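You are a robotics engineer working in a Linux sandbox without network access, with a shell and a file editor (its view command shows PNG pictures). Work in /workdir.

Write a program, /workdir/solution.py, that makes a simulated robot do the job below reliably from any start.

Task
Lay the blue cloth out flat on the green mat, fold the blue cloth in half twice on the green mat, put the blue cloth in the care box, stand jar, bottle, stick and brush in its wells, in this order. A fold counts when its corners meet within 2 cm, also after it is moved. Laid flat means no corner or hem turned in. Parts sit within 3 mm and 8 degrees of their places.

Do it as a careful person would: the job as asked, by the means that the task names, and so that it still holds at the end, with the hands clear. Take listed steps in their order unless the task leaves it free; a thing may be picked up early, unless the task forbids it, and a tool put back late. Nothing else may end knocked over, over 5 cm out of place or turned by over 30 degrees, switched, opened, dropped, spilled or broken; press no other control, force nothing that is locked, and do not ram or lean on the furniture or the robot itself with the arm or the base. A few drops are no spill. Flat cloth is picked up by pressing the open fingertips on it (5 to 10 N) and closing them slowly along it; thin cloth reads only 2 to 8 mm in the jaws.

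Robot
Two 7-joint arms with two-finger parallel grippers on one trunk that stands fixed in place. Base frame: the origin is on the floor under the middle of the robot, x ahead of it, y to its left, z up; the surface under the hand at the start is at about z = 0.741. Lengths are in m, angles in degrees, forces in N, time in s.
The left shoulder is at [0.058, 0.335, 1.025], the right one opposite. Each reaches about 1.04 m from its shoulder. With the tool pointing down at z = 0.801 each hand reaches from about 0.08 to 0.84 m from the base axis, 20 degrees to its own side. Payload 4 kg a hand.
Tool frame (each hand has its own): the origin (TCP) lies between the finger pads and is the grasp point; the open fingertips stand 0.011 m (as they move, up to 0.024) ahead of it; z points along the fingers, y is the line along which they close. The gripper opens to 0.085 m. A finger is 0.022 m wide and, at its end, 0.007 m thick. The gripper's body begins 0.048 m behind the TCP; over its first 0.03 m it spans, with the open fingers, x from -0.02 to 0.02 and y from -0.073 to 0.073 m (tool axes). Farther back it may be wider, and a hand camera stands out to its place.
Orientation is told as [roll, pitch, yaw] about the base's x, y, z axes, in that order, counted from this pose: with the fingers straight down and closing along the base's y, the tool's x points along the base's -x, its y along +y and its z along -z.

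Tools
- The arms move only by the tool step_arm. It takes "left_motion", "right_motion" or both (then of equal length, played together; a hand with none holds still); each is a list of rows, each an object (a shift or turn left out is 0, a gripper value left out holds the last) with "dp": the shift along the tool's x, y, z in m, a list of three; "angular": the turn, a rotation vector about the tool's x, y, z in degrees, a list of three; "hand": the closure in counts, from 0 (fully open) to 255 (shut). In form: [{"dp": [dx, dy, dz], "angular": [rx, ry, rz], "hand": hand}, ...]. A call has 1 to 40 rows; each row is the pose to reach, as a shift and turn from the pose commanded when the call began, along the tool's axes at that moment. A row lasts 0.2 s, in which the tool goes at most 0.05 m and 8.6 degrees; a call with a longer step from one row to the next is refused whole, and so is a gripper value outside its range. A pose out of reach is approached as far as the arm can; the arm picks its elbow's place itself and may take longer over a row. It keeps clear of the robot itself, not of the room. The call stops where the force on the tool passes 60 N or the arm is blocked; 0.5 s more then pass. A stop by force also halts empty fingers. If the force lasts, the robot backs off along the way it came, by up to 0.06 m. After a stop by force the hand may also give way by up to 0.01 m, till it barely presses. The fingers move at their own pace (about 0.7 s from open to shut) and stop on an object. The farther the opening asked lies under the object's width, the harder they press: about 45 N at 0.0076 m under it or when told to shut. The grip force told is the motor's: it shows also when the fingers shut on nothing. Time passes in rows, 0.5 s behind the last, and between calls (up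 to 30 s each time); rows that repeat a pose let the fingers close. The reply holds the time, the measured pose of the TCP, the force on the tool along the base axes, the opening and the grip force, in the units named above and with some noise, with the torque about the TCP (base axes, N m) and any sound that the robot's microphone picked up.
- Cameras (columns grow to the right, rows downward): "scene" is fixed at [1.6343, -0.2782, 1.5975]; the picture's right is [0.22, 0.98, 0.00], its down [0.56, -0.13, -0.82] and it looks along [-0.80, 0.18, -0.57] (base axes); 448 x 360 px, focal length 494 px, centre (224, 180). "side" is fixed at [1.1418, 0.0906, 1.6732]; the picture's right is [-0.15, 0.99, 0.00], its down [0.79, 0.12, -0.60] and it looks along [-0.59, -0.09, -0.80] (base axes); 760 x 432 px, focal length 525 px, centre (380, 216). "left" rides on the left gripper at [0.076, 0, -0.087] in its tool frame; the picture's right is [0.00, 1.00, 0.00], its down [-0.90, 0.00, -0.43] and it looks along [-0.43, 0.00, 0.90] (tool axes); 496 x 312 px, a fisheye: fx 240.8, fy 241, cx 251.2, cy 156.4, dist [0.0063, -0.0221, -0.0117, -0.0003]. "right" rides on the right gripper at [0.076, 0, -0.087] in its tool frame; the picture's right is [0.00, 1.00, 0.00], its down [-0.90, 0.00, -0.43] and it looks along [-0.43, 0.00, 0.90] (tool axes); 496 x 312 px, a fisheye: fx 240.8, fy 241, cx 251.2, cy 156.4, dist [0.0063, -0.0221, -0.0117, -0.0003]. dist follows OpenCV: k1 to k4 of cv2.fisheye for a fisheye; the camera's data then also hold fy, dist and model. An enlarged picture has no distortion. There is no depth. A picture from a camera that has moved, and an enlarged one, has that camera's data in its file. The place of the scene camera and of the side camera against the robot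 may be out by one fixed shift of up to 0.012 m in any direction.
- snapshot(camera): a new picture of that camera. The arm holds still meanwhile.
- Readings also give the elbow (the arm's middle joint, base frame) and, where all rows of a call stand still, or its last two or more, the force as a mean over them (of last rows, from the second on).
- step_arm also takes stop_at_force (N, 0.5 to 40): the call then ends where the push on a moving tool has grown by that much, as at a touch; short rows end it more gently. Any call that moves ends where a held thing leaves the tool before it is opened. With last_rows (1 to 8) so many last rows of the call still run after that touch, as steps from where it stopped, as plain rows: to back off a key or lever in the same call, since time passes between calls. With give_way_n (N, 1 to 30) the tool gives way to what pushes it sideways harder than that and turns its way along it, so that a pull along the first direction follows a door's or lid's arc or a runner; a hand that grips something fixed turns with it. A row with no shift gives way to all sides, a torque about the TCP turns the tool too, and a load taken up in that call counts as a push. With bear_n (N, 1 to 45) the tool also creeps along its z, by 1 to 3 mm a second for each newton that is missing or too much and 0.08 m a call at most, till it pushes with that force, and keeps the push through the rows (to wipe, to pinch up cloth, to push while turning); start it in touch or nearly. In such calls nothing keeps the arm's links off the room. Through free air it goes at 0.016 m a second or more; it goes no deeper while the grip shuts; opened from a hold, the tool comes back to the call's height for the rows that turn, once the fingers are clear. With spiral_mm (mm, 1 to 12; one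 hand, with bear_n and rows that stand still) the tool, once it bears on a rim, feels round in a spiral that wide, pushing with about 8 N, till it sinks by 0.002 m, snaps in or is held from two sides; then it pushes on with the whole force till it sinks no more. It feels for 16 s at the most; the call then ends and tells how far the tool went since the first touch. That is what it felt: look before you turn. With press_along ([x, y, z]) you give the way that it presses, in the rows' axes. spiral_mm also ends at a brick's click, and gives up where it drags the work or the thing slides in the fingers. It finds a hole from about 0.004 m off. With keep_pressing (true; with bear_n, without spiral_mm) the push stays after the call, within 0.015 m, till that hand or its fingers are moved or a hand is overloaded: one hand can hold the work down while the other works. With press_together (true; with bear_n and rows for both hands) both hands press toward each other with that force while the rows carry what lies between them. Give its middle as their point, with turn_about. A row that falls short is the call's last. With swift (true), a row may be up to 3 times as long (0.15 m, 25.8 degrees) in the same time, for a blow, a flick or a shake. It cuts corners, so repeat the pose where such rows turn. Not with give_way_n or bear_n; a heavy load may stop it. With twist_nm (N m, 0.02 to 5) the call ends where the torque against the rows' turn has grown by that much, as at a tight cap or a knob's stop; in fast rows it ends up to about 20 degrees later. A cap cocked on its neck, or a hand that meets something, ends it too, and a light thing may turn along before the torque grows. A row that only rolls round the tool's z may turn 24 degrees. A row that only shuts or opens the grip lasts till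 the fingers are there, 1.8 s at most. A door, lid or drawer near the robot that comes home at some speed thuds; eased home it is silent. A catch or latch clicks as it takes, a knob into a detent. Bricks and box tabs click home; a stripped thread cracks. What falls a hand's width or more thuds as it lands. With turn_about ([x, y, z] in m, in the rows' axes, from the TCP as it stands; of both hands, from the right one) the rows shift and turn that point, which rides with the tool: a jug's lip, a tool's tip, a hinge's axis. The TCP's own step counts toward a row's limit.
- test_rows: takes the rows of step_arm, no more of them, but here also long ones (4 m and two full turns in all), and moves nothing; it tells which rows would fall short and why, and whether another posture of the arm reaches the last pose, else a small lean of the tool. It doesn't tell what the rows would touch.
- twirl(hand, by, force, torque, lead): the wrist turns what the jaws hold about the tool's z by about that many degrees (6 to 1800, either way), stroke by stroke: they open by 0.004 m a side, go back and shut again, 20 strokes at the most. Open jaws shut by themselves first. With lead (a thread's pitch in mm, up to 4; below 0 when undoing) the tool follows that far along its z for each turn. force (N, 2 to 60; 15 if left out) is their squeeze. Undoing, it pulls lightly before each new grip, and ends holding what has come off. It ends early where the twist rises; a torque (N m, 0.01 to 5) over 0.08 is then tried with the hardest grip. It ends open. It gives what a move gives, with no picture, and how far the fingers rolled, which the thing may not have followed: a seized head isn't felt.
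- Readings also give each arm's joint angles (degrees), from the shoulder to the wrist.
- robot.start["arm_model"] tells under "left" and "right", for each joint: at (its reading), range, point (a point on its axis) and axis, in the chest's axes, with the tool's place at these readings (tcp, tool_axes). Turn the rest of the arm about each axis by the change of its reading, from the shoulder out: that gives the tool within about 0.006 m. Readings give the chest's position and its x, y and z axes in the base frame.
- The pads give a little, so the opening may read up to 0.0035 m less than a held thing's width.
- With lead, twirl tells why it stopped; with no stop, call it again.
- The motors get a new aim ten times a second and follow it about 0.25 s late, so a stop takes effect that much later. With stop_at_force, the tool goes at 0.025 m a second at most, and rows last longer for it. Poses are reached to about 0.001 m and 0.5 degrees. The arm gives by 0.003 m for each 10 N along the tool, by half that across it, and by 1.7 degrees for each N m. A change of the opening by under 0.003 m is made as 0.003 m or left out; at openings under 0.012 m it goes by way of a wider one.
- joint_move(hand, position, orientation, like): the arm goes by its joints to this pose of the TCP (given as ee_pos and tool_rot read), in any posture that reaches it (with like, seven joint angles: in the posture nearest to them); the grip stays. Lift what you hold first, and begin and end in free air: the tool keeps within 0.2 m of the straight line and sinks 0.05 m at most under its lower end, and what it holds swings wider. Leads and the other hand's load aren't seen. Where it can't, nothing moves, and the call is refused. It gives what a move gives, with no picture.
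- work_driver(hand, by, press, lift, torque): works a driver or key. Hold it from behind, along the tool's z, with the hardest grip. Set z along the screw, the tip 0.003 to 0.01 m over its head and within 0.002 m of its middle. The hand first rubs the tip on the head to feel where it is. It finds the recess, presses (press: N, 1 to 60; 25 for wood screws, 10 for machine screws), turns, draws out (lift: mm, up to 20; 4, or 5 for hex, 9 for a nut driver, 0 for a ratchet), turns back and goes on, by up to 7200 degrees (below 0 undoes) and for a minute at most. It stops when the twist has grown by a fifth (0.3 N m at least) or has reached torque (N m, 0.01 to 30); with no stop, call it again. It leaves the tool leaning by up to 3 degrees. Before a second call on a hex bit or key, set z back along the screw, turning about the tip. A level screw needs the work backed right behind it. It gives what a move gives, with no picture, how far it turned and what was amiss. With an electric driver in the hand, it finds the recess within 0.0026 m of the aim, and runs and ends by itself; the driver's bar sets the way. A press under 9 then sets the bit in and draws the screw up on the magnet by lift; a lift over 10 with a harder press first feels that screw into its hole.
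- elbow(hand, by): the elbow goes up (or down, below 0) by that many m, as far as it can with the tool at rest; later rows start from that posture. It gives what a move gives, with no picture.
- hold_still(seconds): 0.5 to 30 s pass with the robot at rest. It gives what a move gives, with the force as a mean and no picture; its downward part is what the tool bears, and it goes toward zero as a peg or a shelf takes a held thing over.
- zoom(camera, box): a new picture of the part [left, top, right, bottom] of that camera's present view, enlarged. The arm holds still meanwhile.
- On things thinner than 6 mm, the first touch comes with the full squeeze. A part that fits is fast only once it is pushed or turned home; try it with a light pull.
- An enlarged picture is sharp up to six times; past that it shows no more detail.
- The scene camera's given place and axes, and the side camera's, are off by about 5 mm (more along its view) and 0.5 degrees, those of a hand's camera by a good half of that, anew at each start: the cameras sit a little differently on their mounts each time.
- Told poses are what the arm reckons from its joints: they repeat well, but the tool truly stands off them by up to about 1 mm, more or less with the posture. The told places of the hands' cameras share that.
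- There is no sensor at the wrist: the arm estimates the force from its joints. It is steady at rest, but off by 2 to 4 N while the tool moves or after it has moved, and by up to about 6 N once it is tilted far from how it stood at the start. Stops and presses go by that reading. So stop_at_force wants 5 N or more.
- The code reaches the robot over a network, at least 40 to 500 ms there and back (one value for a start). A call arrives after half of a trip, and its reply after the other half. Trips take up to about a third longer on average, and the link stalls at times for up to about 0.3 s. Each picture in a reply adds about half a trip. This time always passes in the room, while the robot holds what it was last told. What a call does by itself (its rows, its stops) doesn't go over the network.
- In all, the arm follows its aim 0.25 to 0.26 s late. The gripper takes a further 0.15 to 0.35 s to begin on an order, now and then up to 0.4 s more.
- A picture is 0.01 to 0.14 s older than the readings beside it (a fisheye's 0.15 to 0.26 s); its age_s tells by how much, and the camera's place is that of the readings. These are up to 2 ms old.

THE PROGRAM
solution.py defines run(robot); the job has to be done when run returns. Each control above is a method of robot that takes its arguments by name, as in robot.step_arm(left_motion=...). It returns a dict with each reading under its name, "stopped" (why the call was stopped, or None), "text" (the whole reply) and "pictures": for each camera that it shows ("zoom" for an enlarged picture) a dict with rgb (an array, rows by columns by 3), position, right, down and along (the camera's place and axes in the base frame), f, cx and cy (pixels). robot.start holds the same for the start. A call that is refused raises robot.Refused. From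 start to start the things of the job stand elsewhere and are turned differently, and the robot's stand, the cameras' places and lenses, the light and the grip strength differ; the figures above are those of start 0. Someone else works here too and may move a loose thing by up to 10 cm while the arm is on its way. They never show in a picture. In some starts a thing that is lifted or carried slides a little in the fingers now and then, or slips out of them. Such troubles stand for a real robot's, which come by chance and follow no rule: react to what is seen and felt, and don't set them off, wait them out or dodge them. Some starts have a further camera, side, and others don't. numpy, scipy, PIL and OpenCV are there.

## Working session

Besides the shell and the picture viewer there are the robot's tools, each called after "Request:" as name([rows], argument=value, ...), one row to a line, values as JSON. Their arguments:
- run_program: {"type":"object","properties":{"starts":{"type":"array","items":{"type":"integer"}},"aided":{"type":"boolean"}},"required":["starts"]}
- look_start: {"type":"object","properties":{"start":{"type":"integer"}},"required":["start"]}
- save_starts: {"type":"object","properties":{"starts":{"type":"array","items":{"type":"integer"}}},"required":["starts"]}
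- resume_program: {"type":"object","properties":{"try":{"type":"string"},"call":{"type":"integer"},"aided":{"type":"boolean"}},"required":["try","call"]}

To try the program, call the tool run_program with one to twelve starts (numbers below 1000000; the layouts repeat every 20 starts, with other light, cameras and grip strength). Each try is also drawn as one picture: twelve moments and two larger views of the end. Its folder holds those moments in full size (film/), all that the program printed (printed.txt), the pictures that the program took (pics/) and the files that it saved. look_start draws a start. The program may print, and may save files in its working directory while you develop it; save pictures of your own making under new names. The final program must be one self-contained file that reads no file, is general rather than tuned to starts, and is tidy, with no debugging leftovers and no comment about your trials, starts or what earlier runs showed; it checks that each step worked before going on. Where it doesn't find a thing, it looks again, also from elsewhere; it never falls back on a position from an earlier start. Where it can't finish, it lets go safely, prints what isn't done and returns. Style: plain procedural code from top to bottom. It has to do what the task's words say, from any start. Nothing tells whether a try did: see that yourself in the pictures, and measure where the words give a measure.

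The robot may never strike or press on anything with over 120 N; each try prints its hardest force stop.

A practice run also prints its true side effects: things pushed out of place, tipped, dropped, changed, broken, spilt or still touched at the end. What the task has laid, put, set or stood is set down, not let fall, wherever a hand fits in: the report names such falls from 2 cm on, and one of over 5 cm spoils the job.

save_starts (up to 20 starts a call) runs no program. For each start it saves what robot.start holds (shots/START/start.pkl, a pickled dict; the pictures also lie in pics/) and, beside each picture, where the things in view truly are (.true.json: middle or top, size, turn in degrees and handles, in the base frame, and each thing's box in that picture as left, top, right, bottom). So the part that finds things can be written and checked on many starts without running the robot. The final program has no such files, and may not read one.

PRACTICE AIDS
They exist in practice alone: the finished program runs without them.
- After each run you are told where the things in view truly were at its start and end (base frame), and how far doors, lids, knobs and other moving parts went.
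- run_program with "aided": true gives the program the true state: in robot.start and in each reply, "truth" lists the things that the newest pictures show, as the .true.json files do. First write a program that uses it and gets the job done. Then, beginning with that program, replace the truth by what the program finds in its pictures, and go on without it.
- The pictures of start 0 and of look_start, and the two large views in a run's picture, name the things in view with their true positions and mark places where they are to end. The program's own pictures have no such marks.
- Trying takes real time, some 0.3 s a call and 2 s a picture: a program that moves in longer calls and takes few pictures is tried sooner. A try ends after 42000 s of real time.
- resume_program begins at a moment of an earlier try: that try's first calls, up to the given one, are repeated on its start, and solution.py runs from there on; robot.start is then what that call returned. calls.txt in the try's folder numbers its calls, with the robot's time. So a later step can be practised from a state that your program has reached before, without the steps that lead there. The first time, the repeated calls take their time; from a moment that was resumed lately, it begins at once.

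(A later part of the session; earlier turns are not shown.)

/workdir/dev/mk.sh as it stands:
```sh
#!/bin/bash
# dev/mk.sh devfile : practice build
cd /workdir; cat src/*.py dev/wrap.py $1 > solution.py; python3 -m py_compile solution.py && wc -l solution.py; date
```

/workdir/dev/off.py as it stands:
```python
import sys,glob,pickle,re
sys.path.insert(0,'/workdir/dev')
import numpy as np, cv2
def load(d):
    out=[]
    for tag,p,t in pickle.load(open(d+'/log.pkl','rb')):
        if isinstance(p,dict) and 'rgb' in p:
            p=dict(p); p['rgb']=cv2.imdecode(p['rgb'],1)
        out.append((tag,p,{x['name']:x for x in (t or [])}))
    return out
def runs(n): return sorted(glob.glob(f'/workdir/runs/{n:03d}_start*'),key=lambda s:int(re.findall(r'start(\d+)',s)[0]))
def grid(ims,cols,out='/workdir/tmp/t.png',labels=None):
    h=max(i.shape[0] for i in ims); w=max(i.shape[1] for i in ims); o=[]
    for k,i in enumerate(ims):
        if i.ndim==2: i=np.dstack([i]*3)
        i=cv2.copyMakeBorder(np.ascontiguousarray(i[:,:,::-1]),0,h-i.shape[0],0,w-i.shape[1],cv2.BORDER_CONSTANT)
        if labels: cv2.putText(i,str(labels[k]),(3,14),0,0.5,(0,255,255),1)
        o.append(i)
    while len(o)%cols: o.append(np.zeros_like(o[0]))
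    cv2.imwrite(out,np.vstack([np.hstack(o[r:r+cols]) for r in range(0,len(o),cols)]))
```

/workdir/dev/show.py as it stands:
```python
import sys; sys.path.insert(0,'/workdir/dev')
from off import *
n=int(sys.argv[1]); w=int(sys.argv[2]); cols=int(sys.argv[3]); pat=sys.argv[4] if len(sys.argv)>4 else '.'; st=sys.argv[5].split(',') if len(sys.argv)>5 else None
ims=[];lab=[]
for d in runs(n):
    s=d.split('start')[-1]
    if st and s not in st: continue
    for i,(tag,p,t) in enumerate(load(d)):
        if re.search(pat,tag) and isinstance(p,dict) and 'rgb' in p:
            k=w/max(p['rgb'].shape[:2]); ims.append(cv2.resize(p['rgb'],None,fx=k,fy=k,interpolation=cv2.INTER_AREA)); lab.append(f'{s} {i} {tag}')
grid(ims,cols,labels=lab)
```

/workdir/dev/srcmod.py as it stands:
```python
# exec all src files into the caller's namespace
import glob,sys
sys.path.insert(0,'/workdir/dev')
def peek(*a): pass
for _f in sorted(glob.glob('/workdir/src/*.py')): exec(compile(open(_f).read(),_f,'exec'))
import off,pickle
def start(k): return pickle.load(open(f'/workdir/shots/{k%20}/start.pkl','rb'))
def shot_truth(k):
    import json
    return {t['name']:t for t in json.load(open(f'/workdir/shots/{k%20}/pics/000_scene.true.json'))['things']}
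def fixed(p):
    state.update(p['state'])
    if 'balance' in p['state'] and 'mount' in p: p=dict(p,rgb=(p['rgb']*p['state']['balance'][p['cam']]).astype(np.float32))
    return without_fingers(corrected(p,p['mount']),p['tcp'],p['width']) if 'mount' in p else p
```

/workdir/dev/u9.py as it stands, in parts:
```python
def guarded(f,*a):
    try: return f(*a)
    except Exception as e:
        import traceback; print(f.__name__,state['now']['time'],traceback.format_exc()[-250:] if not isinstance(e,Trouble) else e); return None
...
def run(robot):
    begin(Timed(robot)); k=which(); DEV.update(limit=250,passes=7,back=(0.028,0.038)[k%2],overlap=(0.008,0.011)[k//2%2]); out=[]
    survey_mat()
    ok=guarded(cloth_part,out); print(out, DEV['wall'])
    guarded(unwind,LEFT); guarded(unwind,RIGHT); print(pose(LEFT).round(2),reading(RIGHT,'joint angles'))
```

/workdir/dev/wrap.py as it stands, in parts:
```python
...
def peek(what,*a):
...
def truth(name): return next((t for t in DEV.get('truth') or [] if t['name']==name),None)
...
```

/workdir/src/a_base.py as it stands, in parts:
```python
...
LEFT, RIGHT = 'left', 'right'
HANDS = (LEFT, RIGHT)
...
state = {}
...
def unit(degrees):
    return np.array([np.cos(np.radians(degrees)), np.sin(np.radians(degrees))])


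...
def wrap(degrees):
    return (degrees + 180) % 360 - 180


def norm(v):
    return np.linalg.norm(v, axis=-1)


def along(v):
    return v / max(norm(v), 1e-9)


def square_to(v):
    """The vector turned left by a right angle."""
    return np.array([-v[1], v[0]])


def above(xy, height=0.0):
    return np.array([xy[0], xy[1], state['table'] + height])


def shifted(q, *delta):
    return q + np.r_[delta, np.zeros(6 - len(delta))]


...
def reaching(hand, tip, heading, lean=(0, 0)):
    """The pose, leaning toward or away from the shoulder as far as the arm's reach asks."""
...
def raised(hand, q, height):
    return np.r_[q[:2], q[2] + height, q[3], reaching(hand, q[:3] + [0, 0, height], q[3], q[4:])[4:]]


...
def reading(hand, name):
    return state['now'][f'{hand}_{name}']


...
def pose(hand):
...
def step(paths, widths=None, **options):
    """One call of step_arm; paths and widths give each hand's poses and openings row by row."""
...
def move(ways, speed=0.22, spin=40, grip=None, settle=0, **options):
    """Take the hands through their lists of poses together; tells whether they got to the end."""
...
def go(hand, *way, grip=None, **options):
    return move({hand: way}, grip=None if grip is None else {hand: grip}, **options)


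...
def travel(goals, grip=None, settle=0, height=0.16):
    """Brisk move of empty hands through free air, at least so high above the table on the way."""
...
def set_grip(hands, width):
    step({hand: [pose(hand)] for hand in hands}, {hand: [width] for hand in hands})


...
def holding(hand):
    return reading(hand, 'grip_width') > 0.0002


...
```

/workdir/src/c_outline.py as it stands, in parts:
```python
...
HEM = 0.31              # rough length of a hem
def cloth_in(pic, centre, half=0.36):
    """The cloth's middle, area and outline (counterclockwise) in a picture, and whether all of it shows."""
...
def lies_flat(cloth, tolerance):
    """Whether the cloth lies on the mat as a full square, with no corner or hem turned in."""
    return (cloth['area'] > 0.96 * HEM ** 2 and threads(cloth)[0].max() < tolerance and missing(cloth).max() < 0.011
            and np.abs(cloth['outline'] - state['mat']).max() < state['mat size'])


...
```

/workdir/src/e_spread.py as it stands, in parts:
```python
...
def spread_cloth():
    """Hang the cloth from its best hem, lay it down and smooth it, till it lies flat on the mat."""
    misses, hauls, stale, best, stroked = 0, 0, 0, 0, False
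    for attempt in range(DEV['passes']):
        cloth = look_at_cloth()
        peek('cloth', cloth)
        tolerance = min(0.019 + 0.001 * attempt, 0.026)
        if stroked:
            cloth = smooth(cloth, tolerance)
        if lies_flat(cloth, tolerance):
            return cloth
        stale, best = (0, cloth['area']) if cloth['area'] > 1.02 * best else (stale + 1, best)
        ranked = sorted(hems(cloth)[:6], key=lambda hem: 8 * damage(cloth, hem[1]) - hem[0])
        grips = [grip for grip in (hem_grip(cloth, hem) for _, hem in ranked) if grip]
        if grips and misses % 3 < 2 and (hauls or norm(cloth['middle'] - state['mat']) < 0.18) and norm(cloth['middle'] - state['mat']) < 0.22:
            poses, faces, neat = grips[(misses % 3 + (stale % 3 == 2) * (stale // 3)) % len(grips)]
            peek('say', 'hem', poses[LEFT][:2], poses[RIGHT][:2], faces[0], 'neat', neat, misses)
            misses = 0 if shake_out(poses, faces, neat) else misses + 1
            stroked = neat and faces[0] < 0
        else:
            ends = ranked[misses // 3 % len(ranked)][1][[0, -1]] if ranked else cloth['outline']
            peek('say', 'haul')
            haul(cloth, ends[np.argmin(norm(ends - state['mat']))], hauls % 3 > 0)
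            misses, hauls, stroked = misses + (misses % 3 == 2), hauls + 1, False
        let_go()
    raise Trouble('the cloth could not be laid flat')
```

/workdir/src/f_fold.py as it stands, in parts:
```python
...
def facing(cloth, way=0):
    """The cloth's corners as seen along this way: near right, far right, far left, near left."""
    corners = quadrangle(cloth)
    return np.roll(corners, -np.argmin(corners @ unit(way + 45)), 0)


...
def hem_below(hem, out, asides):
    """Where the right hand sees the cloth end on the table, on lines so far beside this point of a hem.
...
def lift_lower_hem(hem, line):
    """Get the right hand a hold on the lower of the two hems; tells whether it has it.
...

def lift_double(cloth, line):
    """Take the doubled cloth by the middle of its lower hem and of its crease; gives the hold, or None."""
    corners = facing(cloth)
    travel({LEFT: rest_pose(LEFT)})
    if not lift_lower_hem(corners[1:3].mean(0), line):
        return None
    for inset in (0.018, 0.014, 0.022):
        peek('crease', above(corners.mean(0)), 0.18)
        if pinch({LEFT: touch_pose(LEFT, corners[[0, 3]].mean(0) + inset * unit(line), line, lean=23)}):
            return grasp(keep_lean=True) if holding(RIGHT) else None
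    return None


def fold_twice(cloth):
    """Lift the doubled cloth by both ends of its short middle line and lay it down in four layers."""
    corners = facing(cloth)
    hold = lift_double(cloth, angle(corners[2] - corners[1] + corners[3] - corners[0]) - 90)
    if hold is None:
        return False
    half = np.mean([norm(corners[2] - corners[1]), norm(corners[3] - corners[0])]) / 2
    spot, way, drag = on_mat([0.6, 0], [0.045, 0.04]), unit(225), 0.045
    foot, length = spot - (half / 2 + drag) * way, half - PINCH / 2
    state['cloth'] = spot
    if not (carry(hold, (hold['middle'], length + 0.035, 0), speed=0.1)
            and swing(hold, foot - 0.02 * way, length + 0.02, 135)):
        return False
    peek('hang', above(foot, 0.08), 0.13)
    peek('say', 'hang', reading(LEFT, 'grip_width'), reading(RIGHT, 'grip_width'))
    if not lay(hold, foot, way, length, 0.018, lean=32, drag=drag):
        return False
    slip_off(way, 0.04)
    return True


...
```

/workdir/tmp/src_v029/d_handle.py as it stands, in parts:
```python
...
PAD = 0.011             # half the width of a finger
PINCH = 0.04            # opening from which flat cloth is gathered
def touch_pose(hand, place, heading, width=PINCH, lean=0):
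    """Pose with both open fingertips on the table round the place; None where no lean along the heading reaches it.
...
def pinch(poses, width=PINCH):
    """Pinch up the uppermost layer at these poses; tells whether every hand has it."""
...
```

```bash
cd /workdir; for s in 32 33 34 36 37 38 39 27 23 26 29; do echo "== $s"; awk '/under/{f=1} f' runs/030_start$s/notes.txt | grep -vE "refined|stow|unwind" | sed -E 's/np.float64//g' | cut -c1-110 | head -12 | tr '\n' ';' | sed -E 's/[0-9]+\.[0-9] (pinch|under|hem|hang|cloth)/\1/g'; echo; done; python3 dev/show.py 30 240 6 'crease|hang|quarter' 32,33,34,38,27,29,36,37,23,26
```

```text
== 32
under 0.022 -0.002 0.002;hem moved -0.002;pinch ('r', 0.002, 9.4);under 0.011 True 0.002;pinch ('l', 0.002, 44.2);hang 0.002 0.002;cloth (0.26, [34, 28, 17, 11, 22, 19]) sides [169, 173, 156, 158] gaps [3, 5, 13, 1] slack 162;cloth (0.27, [32, 13, 10, 26, 30, 4]) sides [163, 171, 156, 162] gaps [7, 4, 4, 3] slack 158;
== 33
under 0.022 -0.001 0.0024;hem moved -0.001;pinch ('r', 0.0021, 19.9);under 0.008 True 0.0021;pinch ('l', 0.0033, 3.7);hang 0.0033 0.0021;cloth (0.26, [19, 30, 12, 16, 19, 24]) sides [163, 169, 154, 159] gaps [4, 4, 9, 2] slack 161;cloth (0.27, [29, 9, 10, 26, 33, 7]) sides [170, 162, 159, 168] gaps [6, 7, 3, 9] slack 155;
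== 34
under 0.022 -0.002 0.002;hem moved -0.001;pinch ('r', 0.0015, 42.5);under 0.008 True 0.0015;pinch ('l', 0.0027, 6.4);hang 0.0027 0.0015;cloth (0.26, [31, 20, 7, 25, 25, 14]) sides [167, 170, 157, 157] gaps [3, 1, 5, 2] slack 158;cloth (0.26, [29, 13, 7, 22, 22, 9]) sides [164, 165, 162, 156] gaps [2, 1, 3, 1] slack 155;
== 36
under 0.022 -0.004 0.0023;hem moved -0.003;pinch ('r', 0.0015, 3.3);under 0.008 0.0 0.0015;hem moved 0.0;pinch ('r', 0.0023, 5.5);under 0.008 True 0.0023;pinch ('l', 0.0023, 6.1);hang 0.0023 0.0023;cloth (0.29, [61, 79, 40, 18, 25, 42]) sides [168, 174, 159, 206] gaps [33, 2, 13, 4] slack 176;cloth (0.27, [56, 66, 36, 12, 40, 51]) sides [201, 180, 183, 150] gaps [3, 41, 3, 11] slack 174;
== 37
under 0.022 0.0 0.002;hem moved 0.0;pinch ('r', 0.0016, 24.0);under 0.008 True 0.0016;pinch ('l', 0.0029, 5.8);hang 0.0029 0.0016;cloth (0.26, [86, 46, 9, 109, 77, 47]) sides [164, 168, 161, 163] gaps [7, 6, 8, 4] slack 158;cloth (0.26, [64, 45, 7, 75, 57, 47]) sides [167, 169, 158, 168] gaps [22, 4, 8, 4] slack 168;
== 38
under 0.022 0.0 0.002;hem moved 0.0;pinch ('r', 0.0016, 41.1);under 0.008 True 0.0016;pinch ('l', 0.002, 40.8);hang 0.002 0.0016;cloth (0.26, [23, 34, 12, 14, 12, 22]) sides [160, 167, 160, 163] gaps [4, 2, 7, 3] slack 154;cloth (0.27, [22, 10, 9, 13, 13, 5]) sides [165, 165, 164, 161] gaps [3, 5, 3, 5] slack 156;
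== 39
under 0.022 0.0 0.0022;hem moved 0.001;pinch ('r', 0.0019, 24.1);under 0.011 True 0.0019;pinch ('l', 0.003, 3.9);hang 0.003 0.0019;cloth (0.26, [64, 71, 63, 13, 37, 33]) sides [160, 174, 158, 166] gaps [2, 7, 10, 8] slack 162;cloth (0.27, [24, 31, 38, 10, 50, 49]) sides [197, 158, 161, 167] gaps [29, 3, 6, 3] slack 173;
== 27
under 0.022 -0.001 0.0024;hem moved -0.001;pinch ('r', 0.0015, 29.8);under 0.008 True 0.0015;pinch ('l', 0.0033, 4.5);hang 0.0033 0.0015;cloth (0.26, [18, 14, 6, 6, 12, 9]) sides [162, 169, 160, 160] gaps [2, 3, 4, 4] slack 155;cloth (0.27, [16, 10, 5, 9, 12, 6]) sides [164, 165, 163, 161] gaps [3, 4, 1, 4] slack 155;
== 23
under 0.022 -0.004 0.002;hem moved -0.004;pinch ('r', 0.0016, 4.0);under 0.008 True 0.0016;pinch ('l', 0.0012, 2.8);hang 0.0012 0.0016;cloth (0.24, [50, 27, 54, 47, 8, 54]) sides [156, 164, 162, 162] gaps [16, 2, 11, 8] slack 171;cloth (0.26, [54, 23, 47, 74, 14, 69]) sides [189, 155, 171, 160] gaps [8, 32, 6, 9] slack 182;
== 26
under 0.022 -0.001 0.0019;hem moved -0.001;pinch ('r', 0.0, 24.6);hem moved 0.001;pinch ('r', 0.0008, 0.0);under 0.008 -0.003 0.0008;hem moved 0.002;pinch ('r', 0.0019, 5.7);under 0.008 -0.007 0.0019;hem moved -0.002;cloth (0.44, [41, 186, 289, 145, 248, 104]) sides [167, 311, 149, 286] gaps [1, 24, 36, 4] slack 196;
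== 29
under 0.022 -0.001 0.0021;hem moved -0.001;pinch ('r', 0.0024, 2.7);under 0.008 True 0.0024;pinch ('l', 0.0028, 6.5);hang 0.0028 0.0024;cloth (0.27, [29, 22, 8, 27, 21, 19]) sides [163, 167, 158, 160] gaps [3, 3, 5, 2] slack 155;cloth (0.26, [24, 21, 6, 10, 21, 20]) sides [175, 163, 166, 161] gaps [13, 3, 5, 5] slack 157;
```

View /workdir/tmp/t.png

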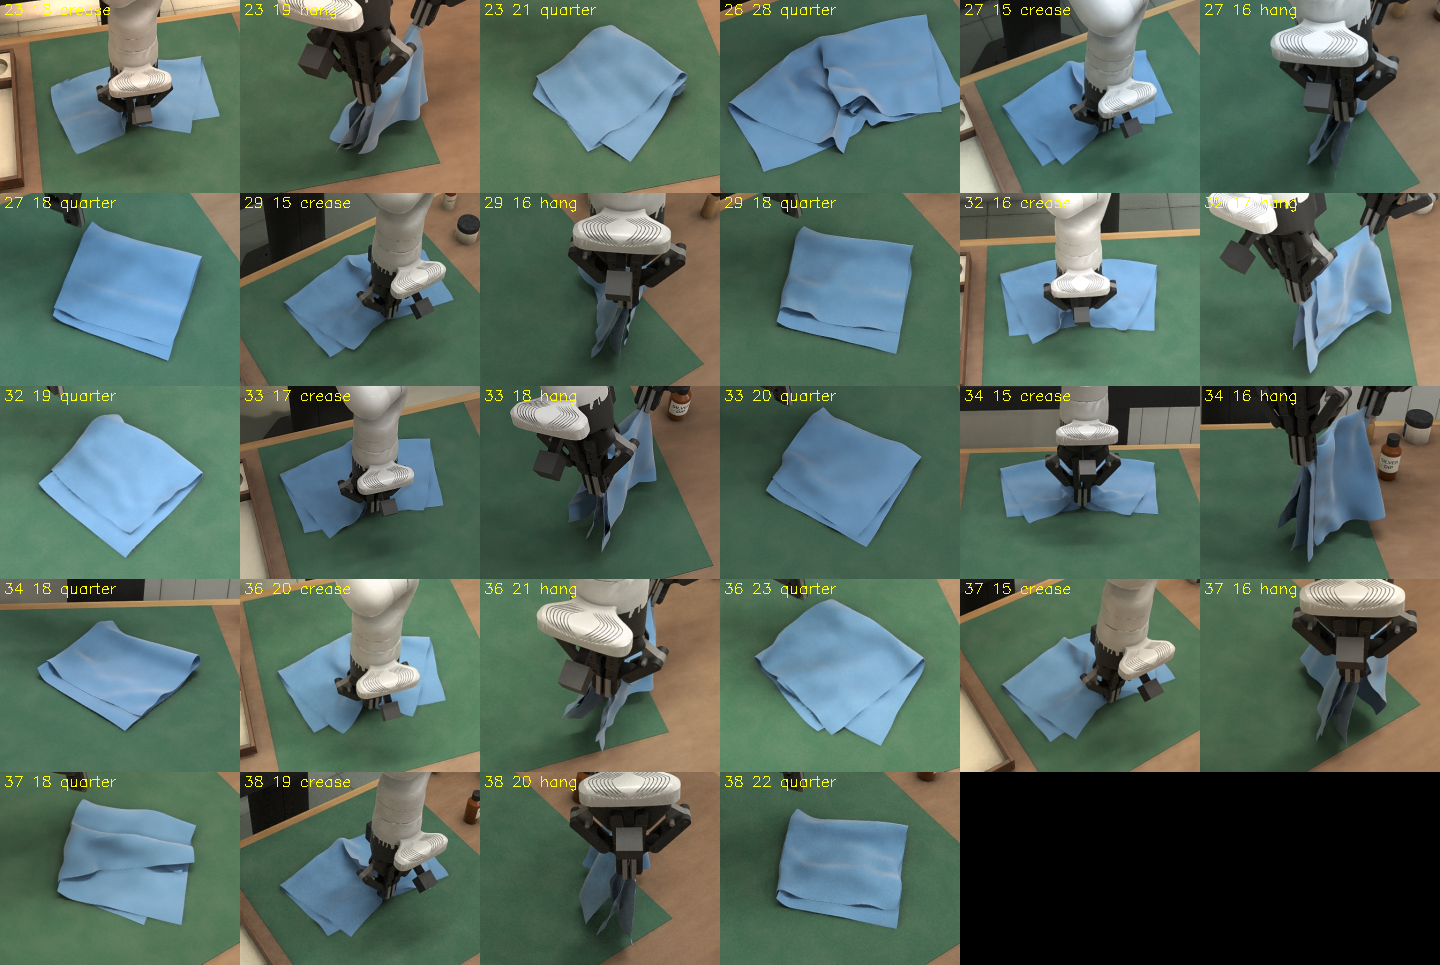

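```bash
cd /workdir; cat > tmp/v6.py <<'E'
import sys; sys.path.insert(0,'/workdir/dev')
from srcmod import *
n=int(sys.argv[1])
for d in off.runs(n):
    L=[(tag,p,T) for tag,p,T in off.load(d) if 'look_at_cloth' in tag and isinstance(p,dict) and p['cam'] in HANDS and p.get('model')!='fisheye' and 'blue cloth' in T]
    seen=False
    for tag,p,T in L:
        state.update(p['state']); c=cloth_in(fixed(p),state['cloth']); C=np.array(T['blue cloth']['own_corners'])
        if 0.45<T['blue cloth']['lies_open']<0.53 and not seen and 'spread' not in tag and 'smooth' not in tag:
            Q=facing(c); u=along(Q[1]-Q[0]+Q[2]-Q[3]); seen=True; o=Q[[0,3]].mean(0)
            print(d.split('start')[-1],'half   ',[(int(1000*(x[:2]-o)@u),int(1000*(x[:2]-o)@square_to(u))) for x in C[[1,0,3,2]]])
        elif seen and T['blue cloth']['lies_open']<0.35:
            way=45 if c['middle'][1]>state['mat'][1]-0.2 else 90
            Q=facing(c,way); u=along(Q[1]-Q[0]+Q[2]-Q[3]); o=Q[3]
            print(d.split('start')[-1],'quarter' if way==45 else 'boxed  ',[(int(1000*(x[:2]-o)@u),int(-1000*(x[:2]-o)@square_to(u)),int((x[2]-0.741)*1000)) for x in C[[1,0,3,2]]])
E
python3 tmp/v6.py 30; python3 dev/show.py 30 240 6 'bared|under' 27,32,33,34,37,26,36
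```

```text
23 half    [(156, 151), (150, 164), (141, -154), (146, -162)]
23 quarter [(128, 161, 3), (173, 140, 1), (127, 169, 3), (153, 121, 1)]
23 boxed   [(125, 160, 7), (175, 138, 6), (138, 166, 9), (186, 118, 7)]
26 half    [(151, 153), (153, 162), (153, -154), (157, -160)]
29 half    [(133, 154), (163, 158), (156, -157), (152, -148)]
29 quarter [(165, 132, 4), (166, 161, 1), (165, 153, 1), (146, 151, 1)]
29 boxed   [(148, 145, 10), (166, 160, 7), (167, 154, 6), (147, 154, 6)]
33 half    [(153, 150), (153, 162), (150, -155), (154, -158)]
33 quarter [(149, 152, 3), (167, 156, 1), (166, 144, 1), (144, 137, 1)]
33 boxed   [(131, 162, 10), (160, 161, 6), (162, 151, 6), (155, 153, 6)]
34 half    [(150, 149), (154, 160), (157, -157), (155, -158)]
34 quarter [(163, 129, 7), (162, 159, 2), (159, 153, 2), (147, 146, 1)]
34 boxed   [(158, 134, 11), (159, 163, 7), (159, 156, 7), (150, 154, 6)]
36 half    [(157, 154), (152, 159), (152, -157), (153, -156)]
36 quarter [(146, 159, 1), (199, 130, 1), (161, 139, 1), (131, 169, 3)]
36 boxed   [(146, 150, 9), (180, 119, 41), (178, 128, 6), (137, 158, 9)]
38 half    [(153, 153), (156, 162), (154, -155), (158, -159)]
38 quarter [(162, 137, 7), (166, 159, 1), (162, 148, 2), (155, 127, 3)]
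38 boxed   [(156, 144, 10), (159, 165, 6), (160, 156, 7), (155, 156, 6)]
39 half    [(153, -154), (153, -150), (146, 155), (149, 161)]
39 quarter [(172, 144, 1), (135, 93, 9), (139, 156, 14), (172, 153, 11)]
39 boxed   [(151, 153, 32), (138, 154, 12), (102, 156, 22), (147, 151, 41)]
```

View /workdir/tmp/t.png

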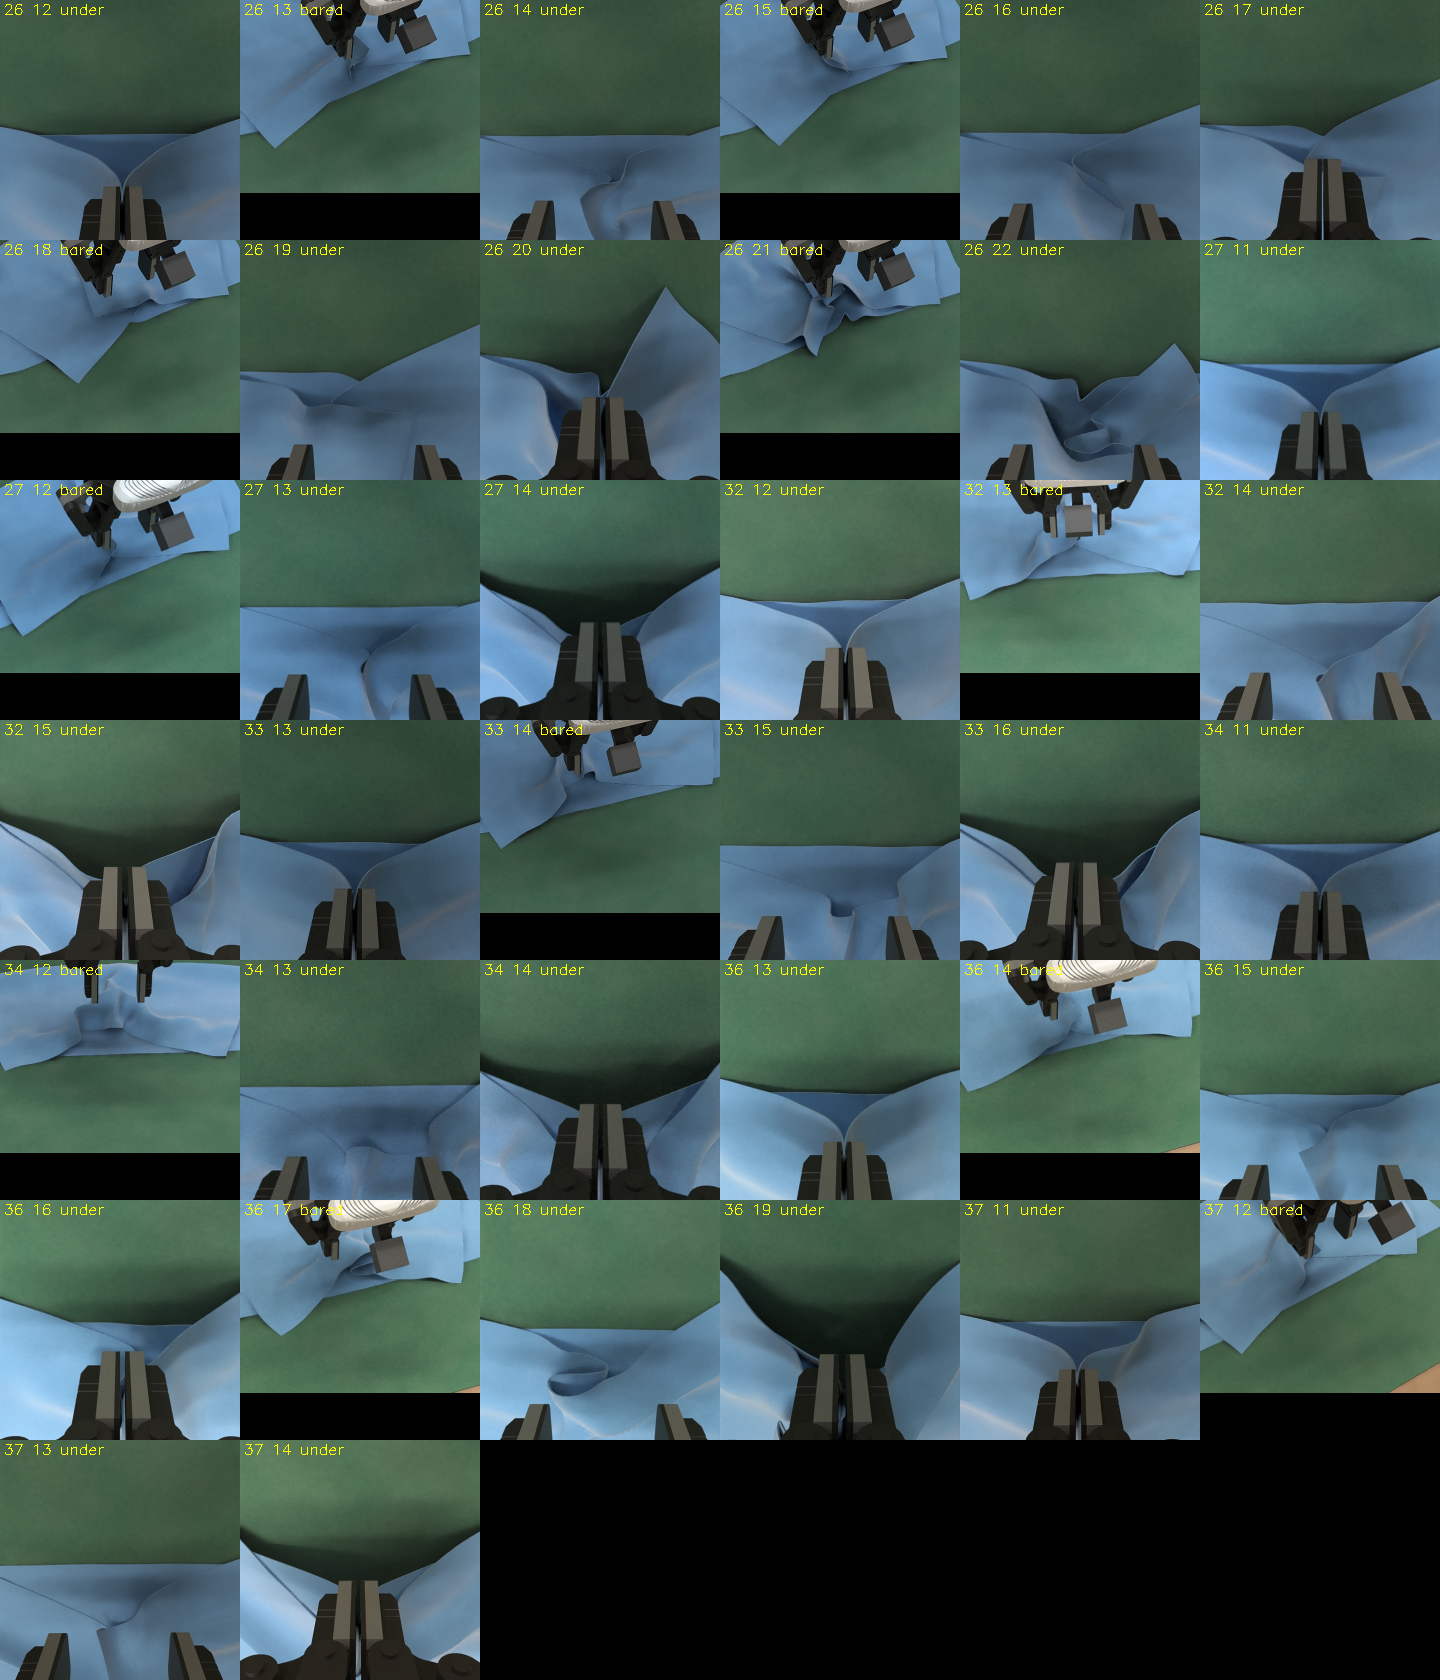

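```bash
cd /workdir; for s in 35 39 29 33; do echo "== $s"; awk '/under/{exit} 1' runs/030_start$s/notes.txt | grep -E " cloth | hem | haul|stretch" | sed -E 's/hem \[.*\] (-?1.0 neat .*)/hem \1/' | cut -c1-130 | tail -n +4; done; cat dev/plans.py; python3 dev/plans.py 30 35,39 look_at_cloth 0.2 9 >/dev/null; python3 -c "
import cv2; im=cv2.imread('/workdir/tmp/t.png'); print(im.shape); cv2.imwrite('/workdir/tmp/t.png',cv2.resize(im,None,fx=1400/im.shape[1],fy=1400/im.shape[1],interpolation=cv2.INTER_AREA))"
```

```text
== 35
40.5 hem 1.0 neat True 0
84.0 cloth (0.83, [258, 413, 313, 303, 398, 270]) sides [253, 312, 276, 313] gaps [6, 2, 4, 5] slack 62
84.0 hem -1.0 neat True 0
127.7 cloth (0.93, [311, 441, 289, 310, 412, 297]) sides [305, 313, 281, 316] gaps [7, 3, 2, 5] slack 37
127.7 stretch 13 0.0371
154.8 cloth (0.89, [304, 432, 282, 305, 413, 305]) sides [282, 310, 292, 306] gaps [7, 2, 5, 4] slack 28
154.8 stretch 7 0.0282
187.0 cloth (0.93, [313, 437, 291, 311, 422, 300]) sides [317, 309, 275, 308] gaps [0, 7, 4, 1] slack 36
187.0 hem 1.0 neat True 0
226.9 cloth (0.86, [243, 412, 312, 309, 390, 267]) sides [267, 309, 290, 310] gaps [3, 6, 6, 14] slack 51
226.9 hem -1.0 neat True 0
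== 39
43.5 hem 1.0 neat False 0
83.9 cloth (0.61, [217, 308, 203, 276, 171, 118]) sides [183, 340, 294, 286] gaps [10, 53, 7, 36] slack 184
83.9 hem -1.0 neat True 0
128.0 cloth (0.8, [277, 383, 289, 297, 377, 210]) sides [311, 258, 312, 265] gaps [12, 16, 1, 4] slack 63
128.0 stretch 6 0.0633
153.0 cloth (0.83, [275, 386, 279, 297, 409, 273]) sides [291, 302, 261, 296] gaps [3, 3, 3, 5] slack 50
153.0 stretch 13 0.0501
180.3 cloth (0.86, [306, 395, 276, 304, 415, 261]) sides [298, 254, 305, 319] gaps [8, 4, 4, 9] slack 55
180.3 hem -1.0 neat True 0
224.3 cloth (0.92, [299, 416, 303, 311, 424, 274]) sides [316, 287, 318, 299] gaps [7, 2, 1, 3] slack 30
224.3 stretch 6 0.0305
249.2 cloth (0.93, [294, 399, 305, 298, 424, 267]) sides [305, 297, 308, 319] gaps [5, 11, 8, 7] slack 23
282.3 cloth (0.49, [5, 312, 306, 316, 310, 14]) sides [320, 157, 314, 160] gaps [9, 8, 0, 2] slack 166
== 29
40.7 hem 1.0 neat True 0
80.4 cloth (0.82, [257, 410, 314, 304, 397, 261]) sides [250, 312, 268, 314] gaps [5, 2, 1, 4] slack 63
80.4 hem -1.0 neat True 0
124.3 cloth (0.96, [295, 434, 317, 307, 432, 306]) sides [312, 296, 314, 316] gaps [5, 6, 2, 4] slack 20
152.2 cloth (0.51, [30, 307, 316, 305, 314, 10]) sides [161, 314, 159, 316] gaps [3, 2, 2, 2] slack 157
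== 33
45.4 hem 1.0 neat False 0
75.0 cloth (0.66, [152, 338, 288, 288, 374, 293]) sides [322, 153, 307, 290] gaps [11, 25, 16, 18] slack 155
75.0 hem 1.0 neat False 0
112.5 cloth (0.87, [286, 421, 311, 264, 389, 288]) sides [270, 309, 291, 311] gaps [12, 1, 4, 5] slack 49
112.5 hem -1.0 neat True 0
157.4 cloth (0.95, [314, 441, 313, 306, 422, 287]) sides [316, 319, 281, 314] gaps [8, 7, 1, 5] slack 37
157.4 stretch 13 0.0368
186.3 cloth (0.98, [304, 442, 313, 305, 431, 312]) sides [303, 309, 320, 314] gaps [7, 2, 4, 5] slack 14
218.0 cloth (0.52, [12, 321, 318, 309, 306, 5]) sides [157, 313, 158, 322] gaps [5, 1, 1, 5] slack 163
# python3 dev/plans.py RUN [starts] [regex] [half] [cols]: plan views of logged looks with true corners
import sys,re; sys.path.insert(0,'/workdir/dev')
from srcmod import *
n=int(sys.argv[1]); st=sys.argv[2].split(',') if len(sys.argv)>2 and sys.argv[2]!='all' else None; pat=sys.argv[3] if len(sys.argv)>3 else 'look_at_cloth'
half=float(sys.argv[4]) if len(sys.argv)>4 else 0.25; cols=int(sys.argv[5]) if len(sys.argv)>5 else 8; W=min(1900//cols,400); ims=[]; lab=[]
for d in off.runs(n):
    s=d.split('start')[-1]
    if st and s not in st: continue
    for i,(tag,p,T) in enumerate(off.load(d)):
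        if not(re.search(pat,tag) and isinstance(p,dict) and 'rgb' in p) or 'model' in p and p['model']=='fisheye' or p['cam'] not in HANDS: continue
        state['table']=p['state']['table']; p=corrected(p,p['mount']); c=np.array(T['blue cloth']['centre'][:2]) if 'blue cloth' in T else p['state']['cloth']
        im=plan(p,grid(c,half,2*half/W)).astype(np.uint8).copy()
        for k,P in enumerate(T.get('blue cloth',{}).get('own_corners',[])):
            u=(int((P[1]-c[1]+half)/(2*half/W)),int((P[0]-c[0]+half)/(2*half/W))); cv2.circle(im,u,2,(255,0,0) if P[2]<0.7455 else (255,255,0),-1)
        ims.append(im); lab.append(f"{s} #{i} t{p['time']:.0f}")
off.grid(ims,cols,labels=lab)
(639, 1917, 3)
```

View /workdir/tmp/t.png

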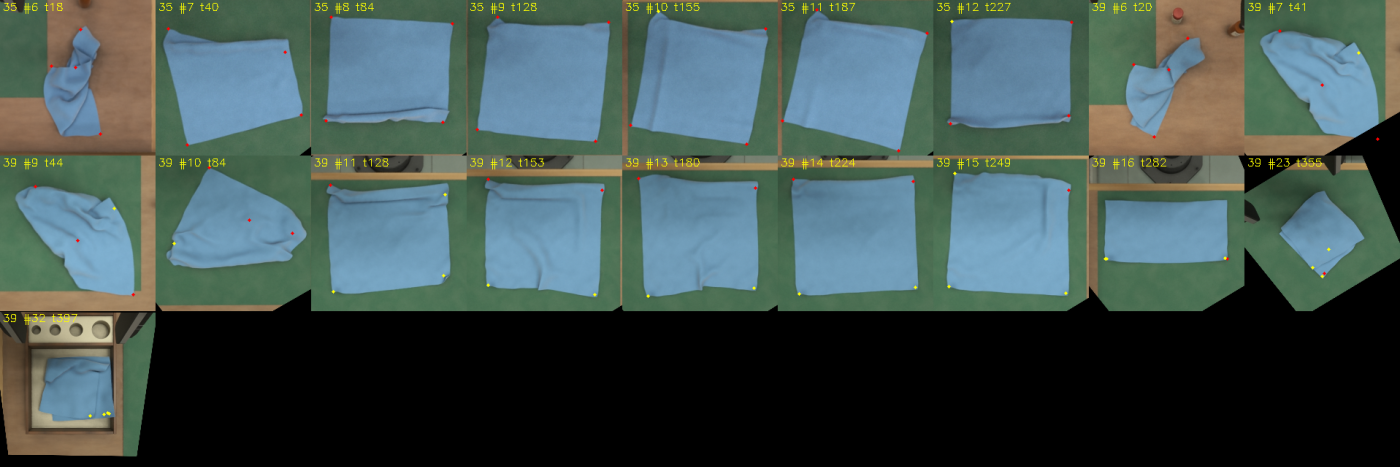

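```bash
cd /workdir; cp -r src tmp/src_v030; cat > tmp/ed.py <<'E'
def sub(path, old, new):
    s=open(path).read(); assert s.count(old)==1,(path,old[:60],s.count(old)); open(path,'w').write(s.replace(old,new))
def between(path,a,b,new):
    s=open(path).read(); i=s.index(a); j=s.index(b,i) if b else len(s); open(path,'w').write(s[:i]+new+s[j:])
A,B,C,D,E,F,G,H,I=['/workdir/src/'+n+'.py' for n in 'a_base b_survey c_outline d_handle e_spread f_fold g_discs h_box i_things'.split()]; W='/workdir/dev/wrap.py'
E
python3 - <<'E'
exec(open('/workdir/tmp/ed.py').read())
sub(E,"min(0.019 + 0.001 * attempt, 0.026)","min(0.018 + 0.0005 * attempt, 0.021)")
sub(C,"cloth['area'] > 0.96 * HEM ** 2","cloth['area'] > 0.98 * HEM ** 2")
sub(F,"def lift_double(",'''def take_lower_hem(crease, hem, line):
    """Get the right hand a hold on the lower of the two hems; tells whether it has it.

    A pinch takes the upper layer alone. The left hand draws that back meanwhile, to bare a strip of the lower one.
    """
    out = unit(line)
    beside = reaching(RIGHT, above(hem + 0.005 * out, 0.06), line)
    travel({RIGHT: beside}, grip={RIGHT: PINCH})
    if not pinch({LEFT: touch_pose(LEFT, crease + DEV['reach'] * out, line, lean=25)}):
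        return False
    home = pose(LEFT)
    for back in (0.024, 0.034, 0.042):
        go(LEFT, shifted(home, *(-back * out), 0.006), speed=0.06)
        peek('bared', above(hem - 0.05 * out), 0.15)
        seen = hem_below(hem, out, [-0.027, -0.022, 0.022, 0.027])
        if seen is None or not holding(LEFT):
            return False
        peek('say', 'hem moved', (seen - hem) @ out)
        hem = seen
        if pinch({RIGHT: touch_pose(RIGHT, hem + (PAD - 0.008) * out, line)}):
            start = pose(RIGHT)
            go(RIGHT, raised(RIGHT, start, 0.03), speed=0.1, settle=2)
            seen = hem_below(hem, out, [-0.006, 0, 0.006])
            peek('say', 'under', back, seen is None or (seen - hem) @ out, reading(RIGHT, 'grip_width'))
            if seen is None and holding(RIGHT):
                move({RIGHT: [start], LEFT: [shifted(home, *(-0.004 * out))]}, speed=0.06)
                set_grip([LEFT], PINCH)
                return True
            go(RIGHT, shifted(start, *(-0.012 * out)), speed=0.1)
        set_grip([RIGHT], PINCH)
        go(RIGHT, raised(RIGHT, pose(RIGHT), 0.03), beside, speed=0.1)
    return False


def settle_layers(hold, shake=0):
    """Tip the hanging cloth toward its hems for a moment, so that the outer layer slides up to them."""
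    level, line = {hand: pose(hand) for hand in HANDS}, unit(hold['line'])
    span = norm((level[LEFT] - level[RIGHT])[:2])
    shifts = {LEFT: [*(-0.25 * span * line), 0.64 * span], RIGHT: [0, 0, 0]}
    tipped = {hand: reaching(hand, q[:3] + shifts[hand], q[3], q[4:] + 18 * line) for hand, q in level.items()}
    move({hand: [(level[hand] + q) / 2 + [0, 0, 0.004 * (hand == LEFT), 0, 0, 0], q] for hand, q in tipped.items()}, speed=0.1, settle=2)
    if shake:
        step({hand: [shifted(q, *(0.03 * side * square_to(line)), 0.02 * abs(side)) for side in (1, -1, 1, -1, 1, -1, 0, 0)] for hand, q in tipped.items()}, swift=True)
    peek('tipped', above(hold['middle'], 0.12), 0.15)
    move({hand: [q] for hand, q in level.items()}, speed=0.1, settle=3)


def lift_double(''')
sub(F,"    if not lift_lower_hem(corners[1:3].mean(0), line):","    if not (take_lower_hem(corners[[0, 3]].mean(0), corners[1:3].mean(0), line) if DEV['reach'] else lift_lower_hem(corners[1:3].mean(0), line)):")
sub(F,"        peek('crease', above(corners.mean(0)), 0.18)\n","")
sub(F,"""    peek('hang', above(foot, 0.08), 0.13)
""","""    peek('say', 'level', hang_truth(hold)); settle_layers(hold); peek('say', 'tipped', hang_truth(hold)); settle_layers(hold, 1); peek('say', 'shaken', hang_truth(hold))
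""")
open(W,'a').write('''def hang_truth(hold):
    C=np.array(truth('blue cloth')['own_corners'])-pose(RIGHT)[:3]; u=unit(hold['line'])
    return [[int(1000*v) for v in (c[:2]@u,c[2],c[:2]@square_to(u))] for c in C[[1,0,3,2]]]
''')
s=open('/workdir/dev/u9.py').read()
s=s.replace("back=(0.028,0.038)[k%2],overlap=(0.008,0.011)[k//2%2]","back=0.034,overlap=0.008,reach=(0,0.06,0.085)[k%3]").replace("limit=250","limit=200")
s=s[:s.index("    guarded(unwind")]
open('/workdir/dev/u9.py','w').write(s)
E
bash dev/mk.sh dev/u9.py; for k in 1 2 6; do rm -f tmp/notes.txt; python3 dev/fake.py $k 2>&1 | tail -5 | cut -c1-250; done; tail -9 tmp/notes.txt | cut -c1-150
```

```text
1692 solution.py
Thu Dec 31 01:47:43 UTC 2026
  fake: right stretch 0.739 ['settle_layers', 'fold_twice', 'cloth_part', 'guarded', 'run', '<module>']
[(112.9, (0.26, [101, 245, 123, 154, 70, 202])), (True, [101, 245, 123, 154, 70, 202]), (True, [101, 245, 123, 154, 70, 202]), (True, [101, 245, 123, 154, 70, 202])] (0.159, 217.9)
calls 109 time 221
  fake: left stretch 0.726 ['settle_layers', 'fold_twice', 'cloth_part', 'guarded', 'run', '<module>']
  fake: right stretch 0.738 ['settle_layers', 'fold_twice', 'cloth_part', 'guarded', 'run', '<module>']
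[(106.2, (0.28, [93, 268, 134, 182, 80, 218])), (True, [93, 268, 134, 182, 80, 218]), (True, [93, 268, 134, 182, 80, 218]), (True, [93, 268, 134, 182, 80, 218])] (0.234, 212.8)
calls 107 time 216
  fake: left stretch 0.731 ['settle_layers', 'fold_twice', 'cloth_part', 'guarded', 'run', '<module>']
  fake: right stretch 0.740 ['settle_layers', 'fold_twice', 'cloth_part', 'guarded', 'run', '<module>']
[(105.7, (0.27, [101, 282, 106, 184, 59, 221])), (True, [101, 282, 106, 184, 59, 221]), (True, [101, 282, 106, 184, 59, 221]), (True, [101, 282, 106, 184, 59, 221])] (0.234, 201.3)
calls 98 time 204
146.5 pinch ('l', 0.003, 30.0)
152.1 level [[196, -157, -59], [262, -155, 17], [160, -157, -13], [131, -157, -232]]
156.7 tipped [[196, -157, -59], [262, -155, 17], [160, -157, -13], [131, -157, -232]]
163.5 shaken [[196, -157, -59], [262, -155, 17], [160, -157, -13], [131, -157, -232]]
163.5 hang 0.003 0.003
172.3 cloth (0.27, [101, 282, 106, 184, 59, 221]) sides [161, 161, 161, 161] gaps [2, 2, 3, 3] slack 154
183.5 refined 12 [-0.0006, -0.0, 0.0, -0.0003, 0.0012, 0.0, 0.0, 0.0] 0.1233 [-0.135, -0.275, -0.135, -0.3334, -0.135, -0.3833, -0.135, -0.4279]
195.1 stow 0.003 False
204.5 cloth (0.27, [101, 282, 106, 184, 59, 221]) sides [159, 159, 159, 159] gaps [3, 3, 3, 3] slack 155
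```

```bash
cd /workdir; python3 - <<'E'
exec(open('/workdir/tmp/ed.py').read())
sub(F,"[shifted(q, *(0.03 * side * square_to(line)), 0.02 * abs(side)) for side","[reaching(hand, q[:3] + [*(0.025 * (side - 1) * square_to(-line)), 0.01 * abs(side)], q[3], q[4:]) for side")
sub(F,"for side in (1, -1, 1, -1, 1, -1, 0, 0)]","for side in (-1, 1, -1, 1, -1, 1, 1)]")
E
bash dev/mk.sh dev/u9.py; for k in 1 2 ; do python3 dev/fake.py $k 2>&1 | tail -4 | cut -c1-150; done
```

```text
1692 solution.py
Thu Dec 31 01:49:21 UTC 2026
[(112.9, (0.26, [101, 245, 123, 154, 70, 202])), (True, [101, 245, 123, 154, 70, 202]), (True, [101, 245, 123, 154, 70, 202]), (True, [101, 245, 123, 
calls 109 time 221
[(106.2, (0.28, [93, 268, 134, 182, 80, 218])), (True, [93, 268, 134, 182, 80, 218]), (True, [93, 268, 134, 182, 80, 218]), (True, [93, 268, 134, 182,
calls 107 time 216
```

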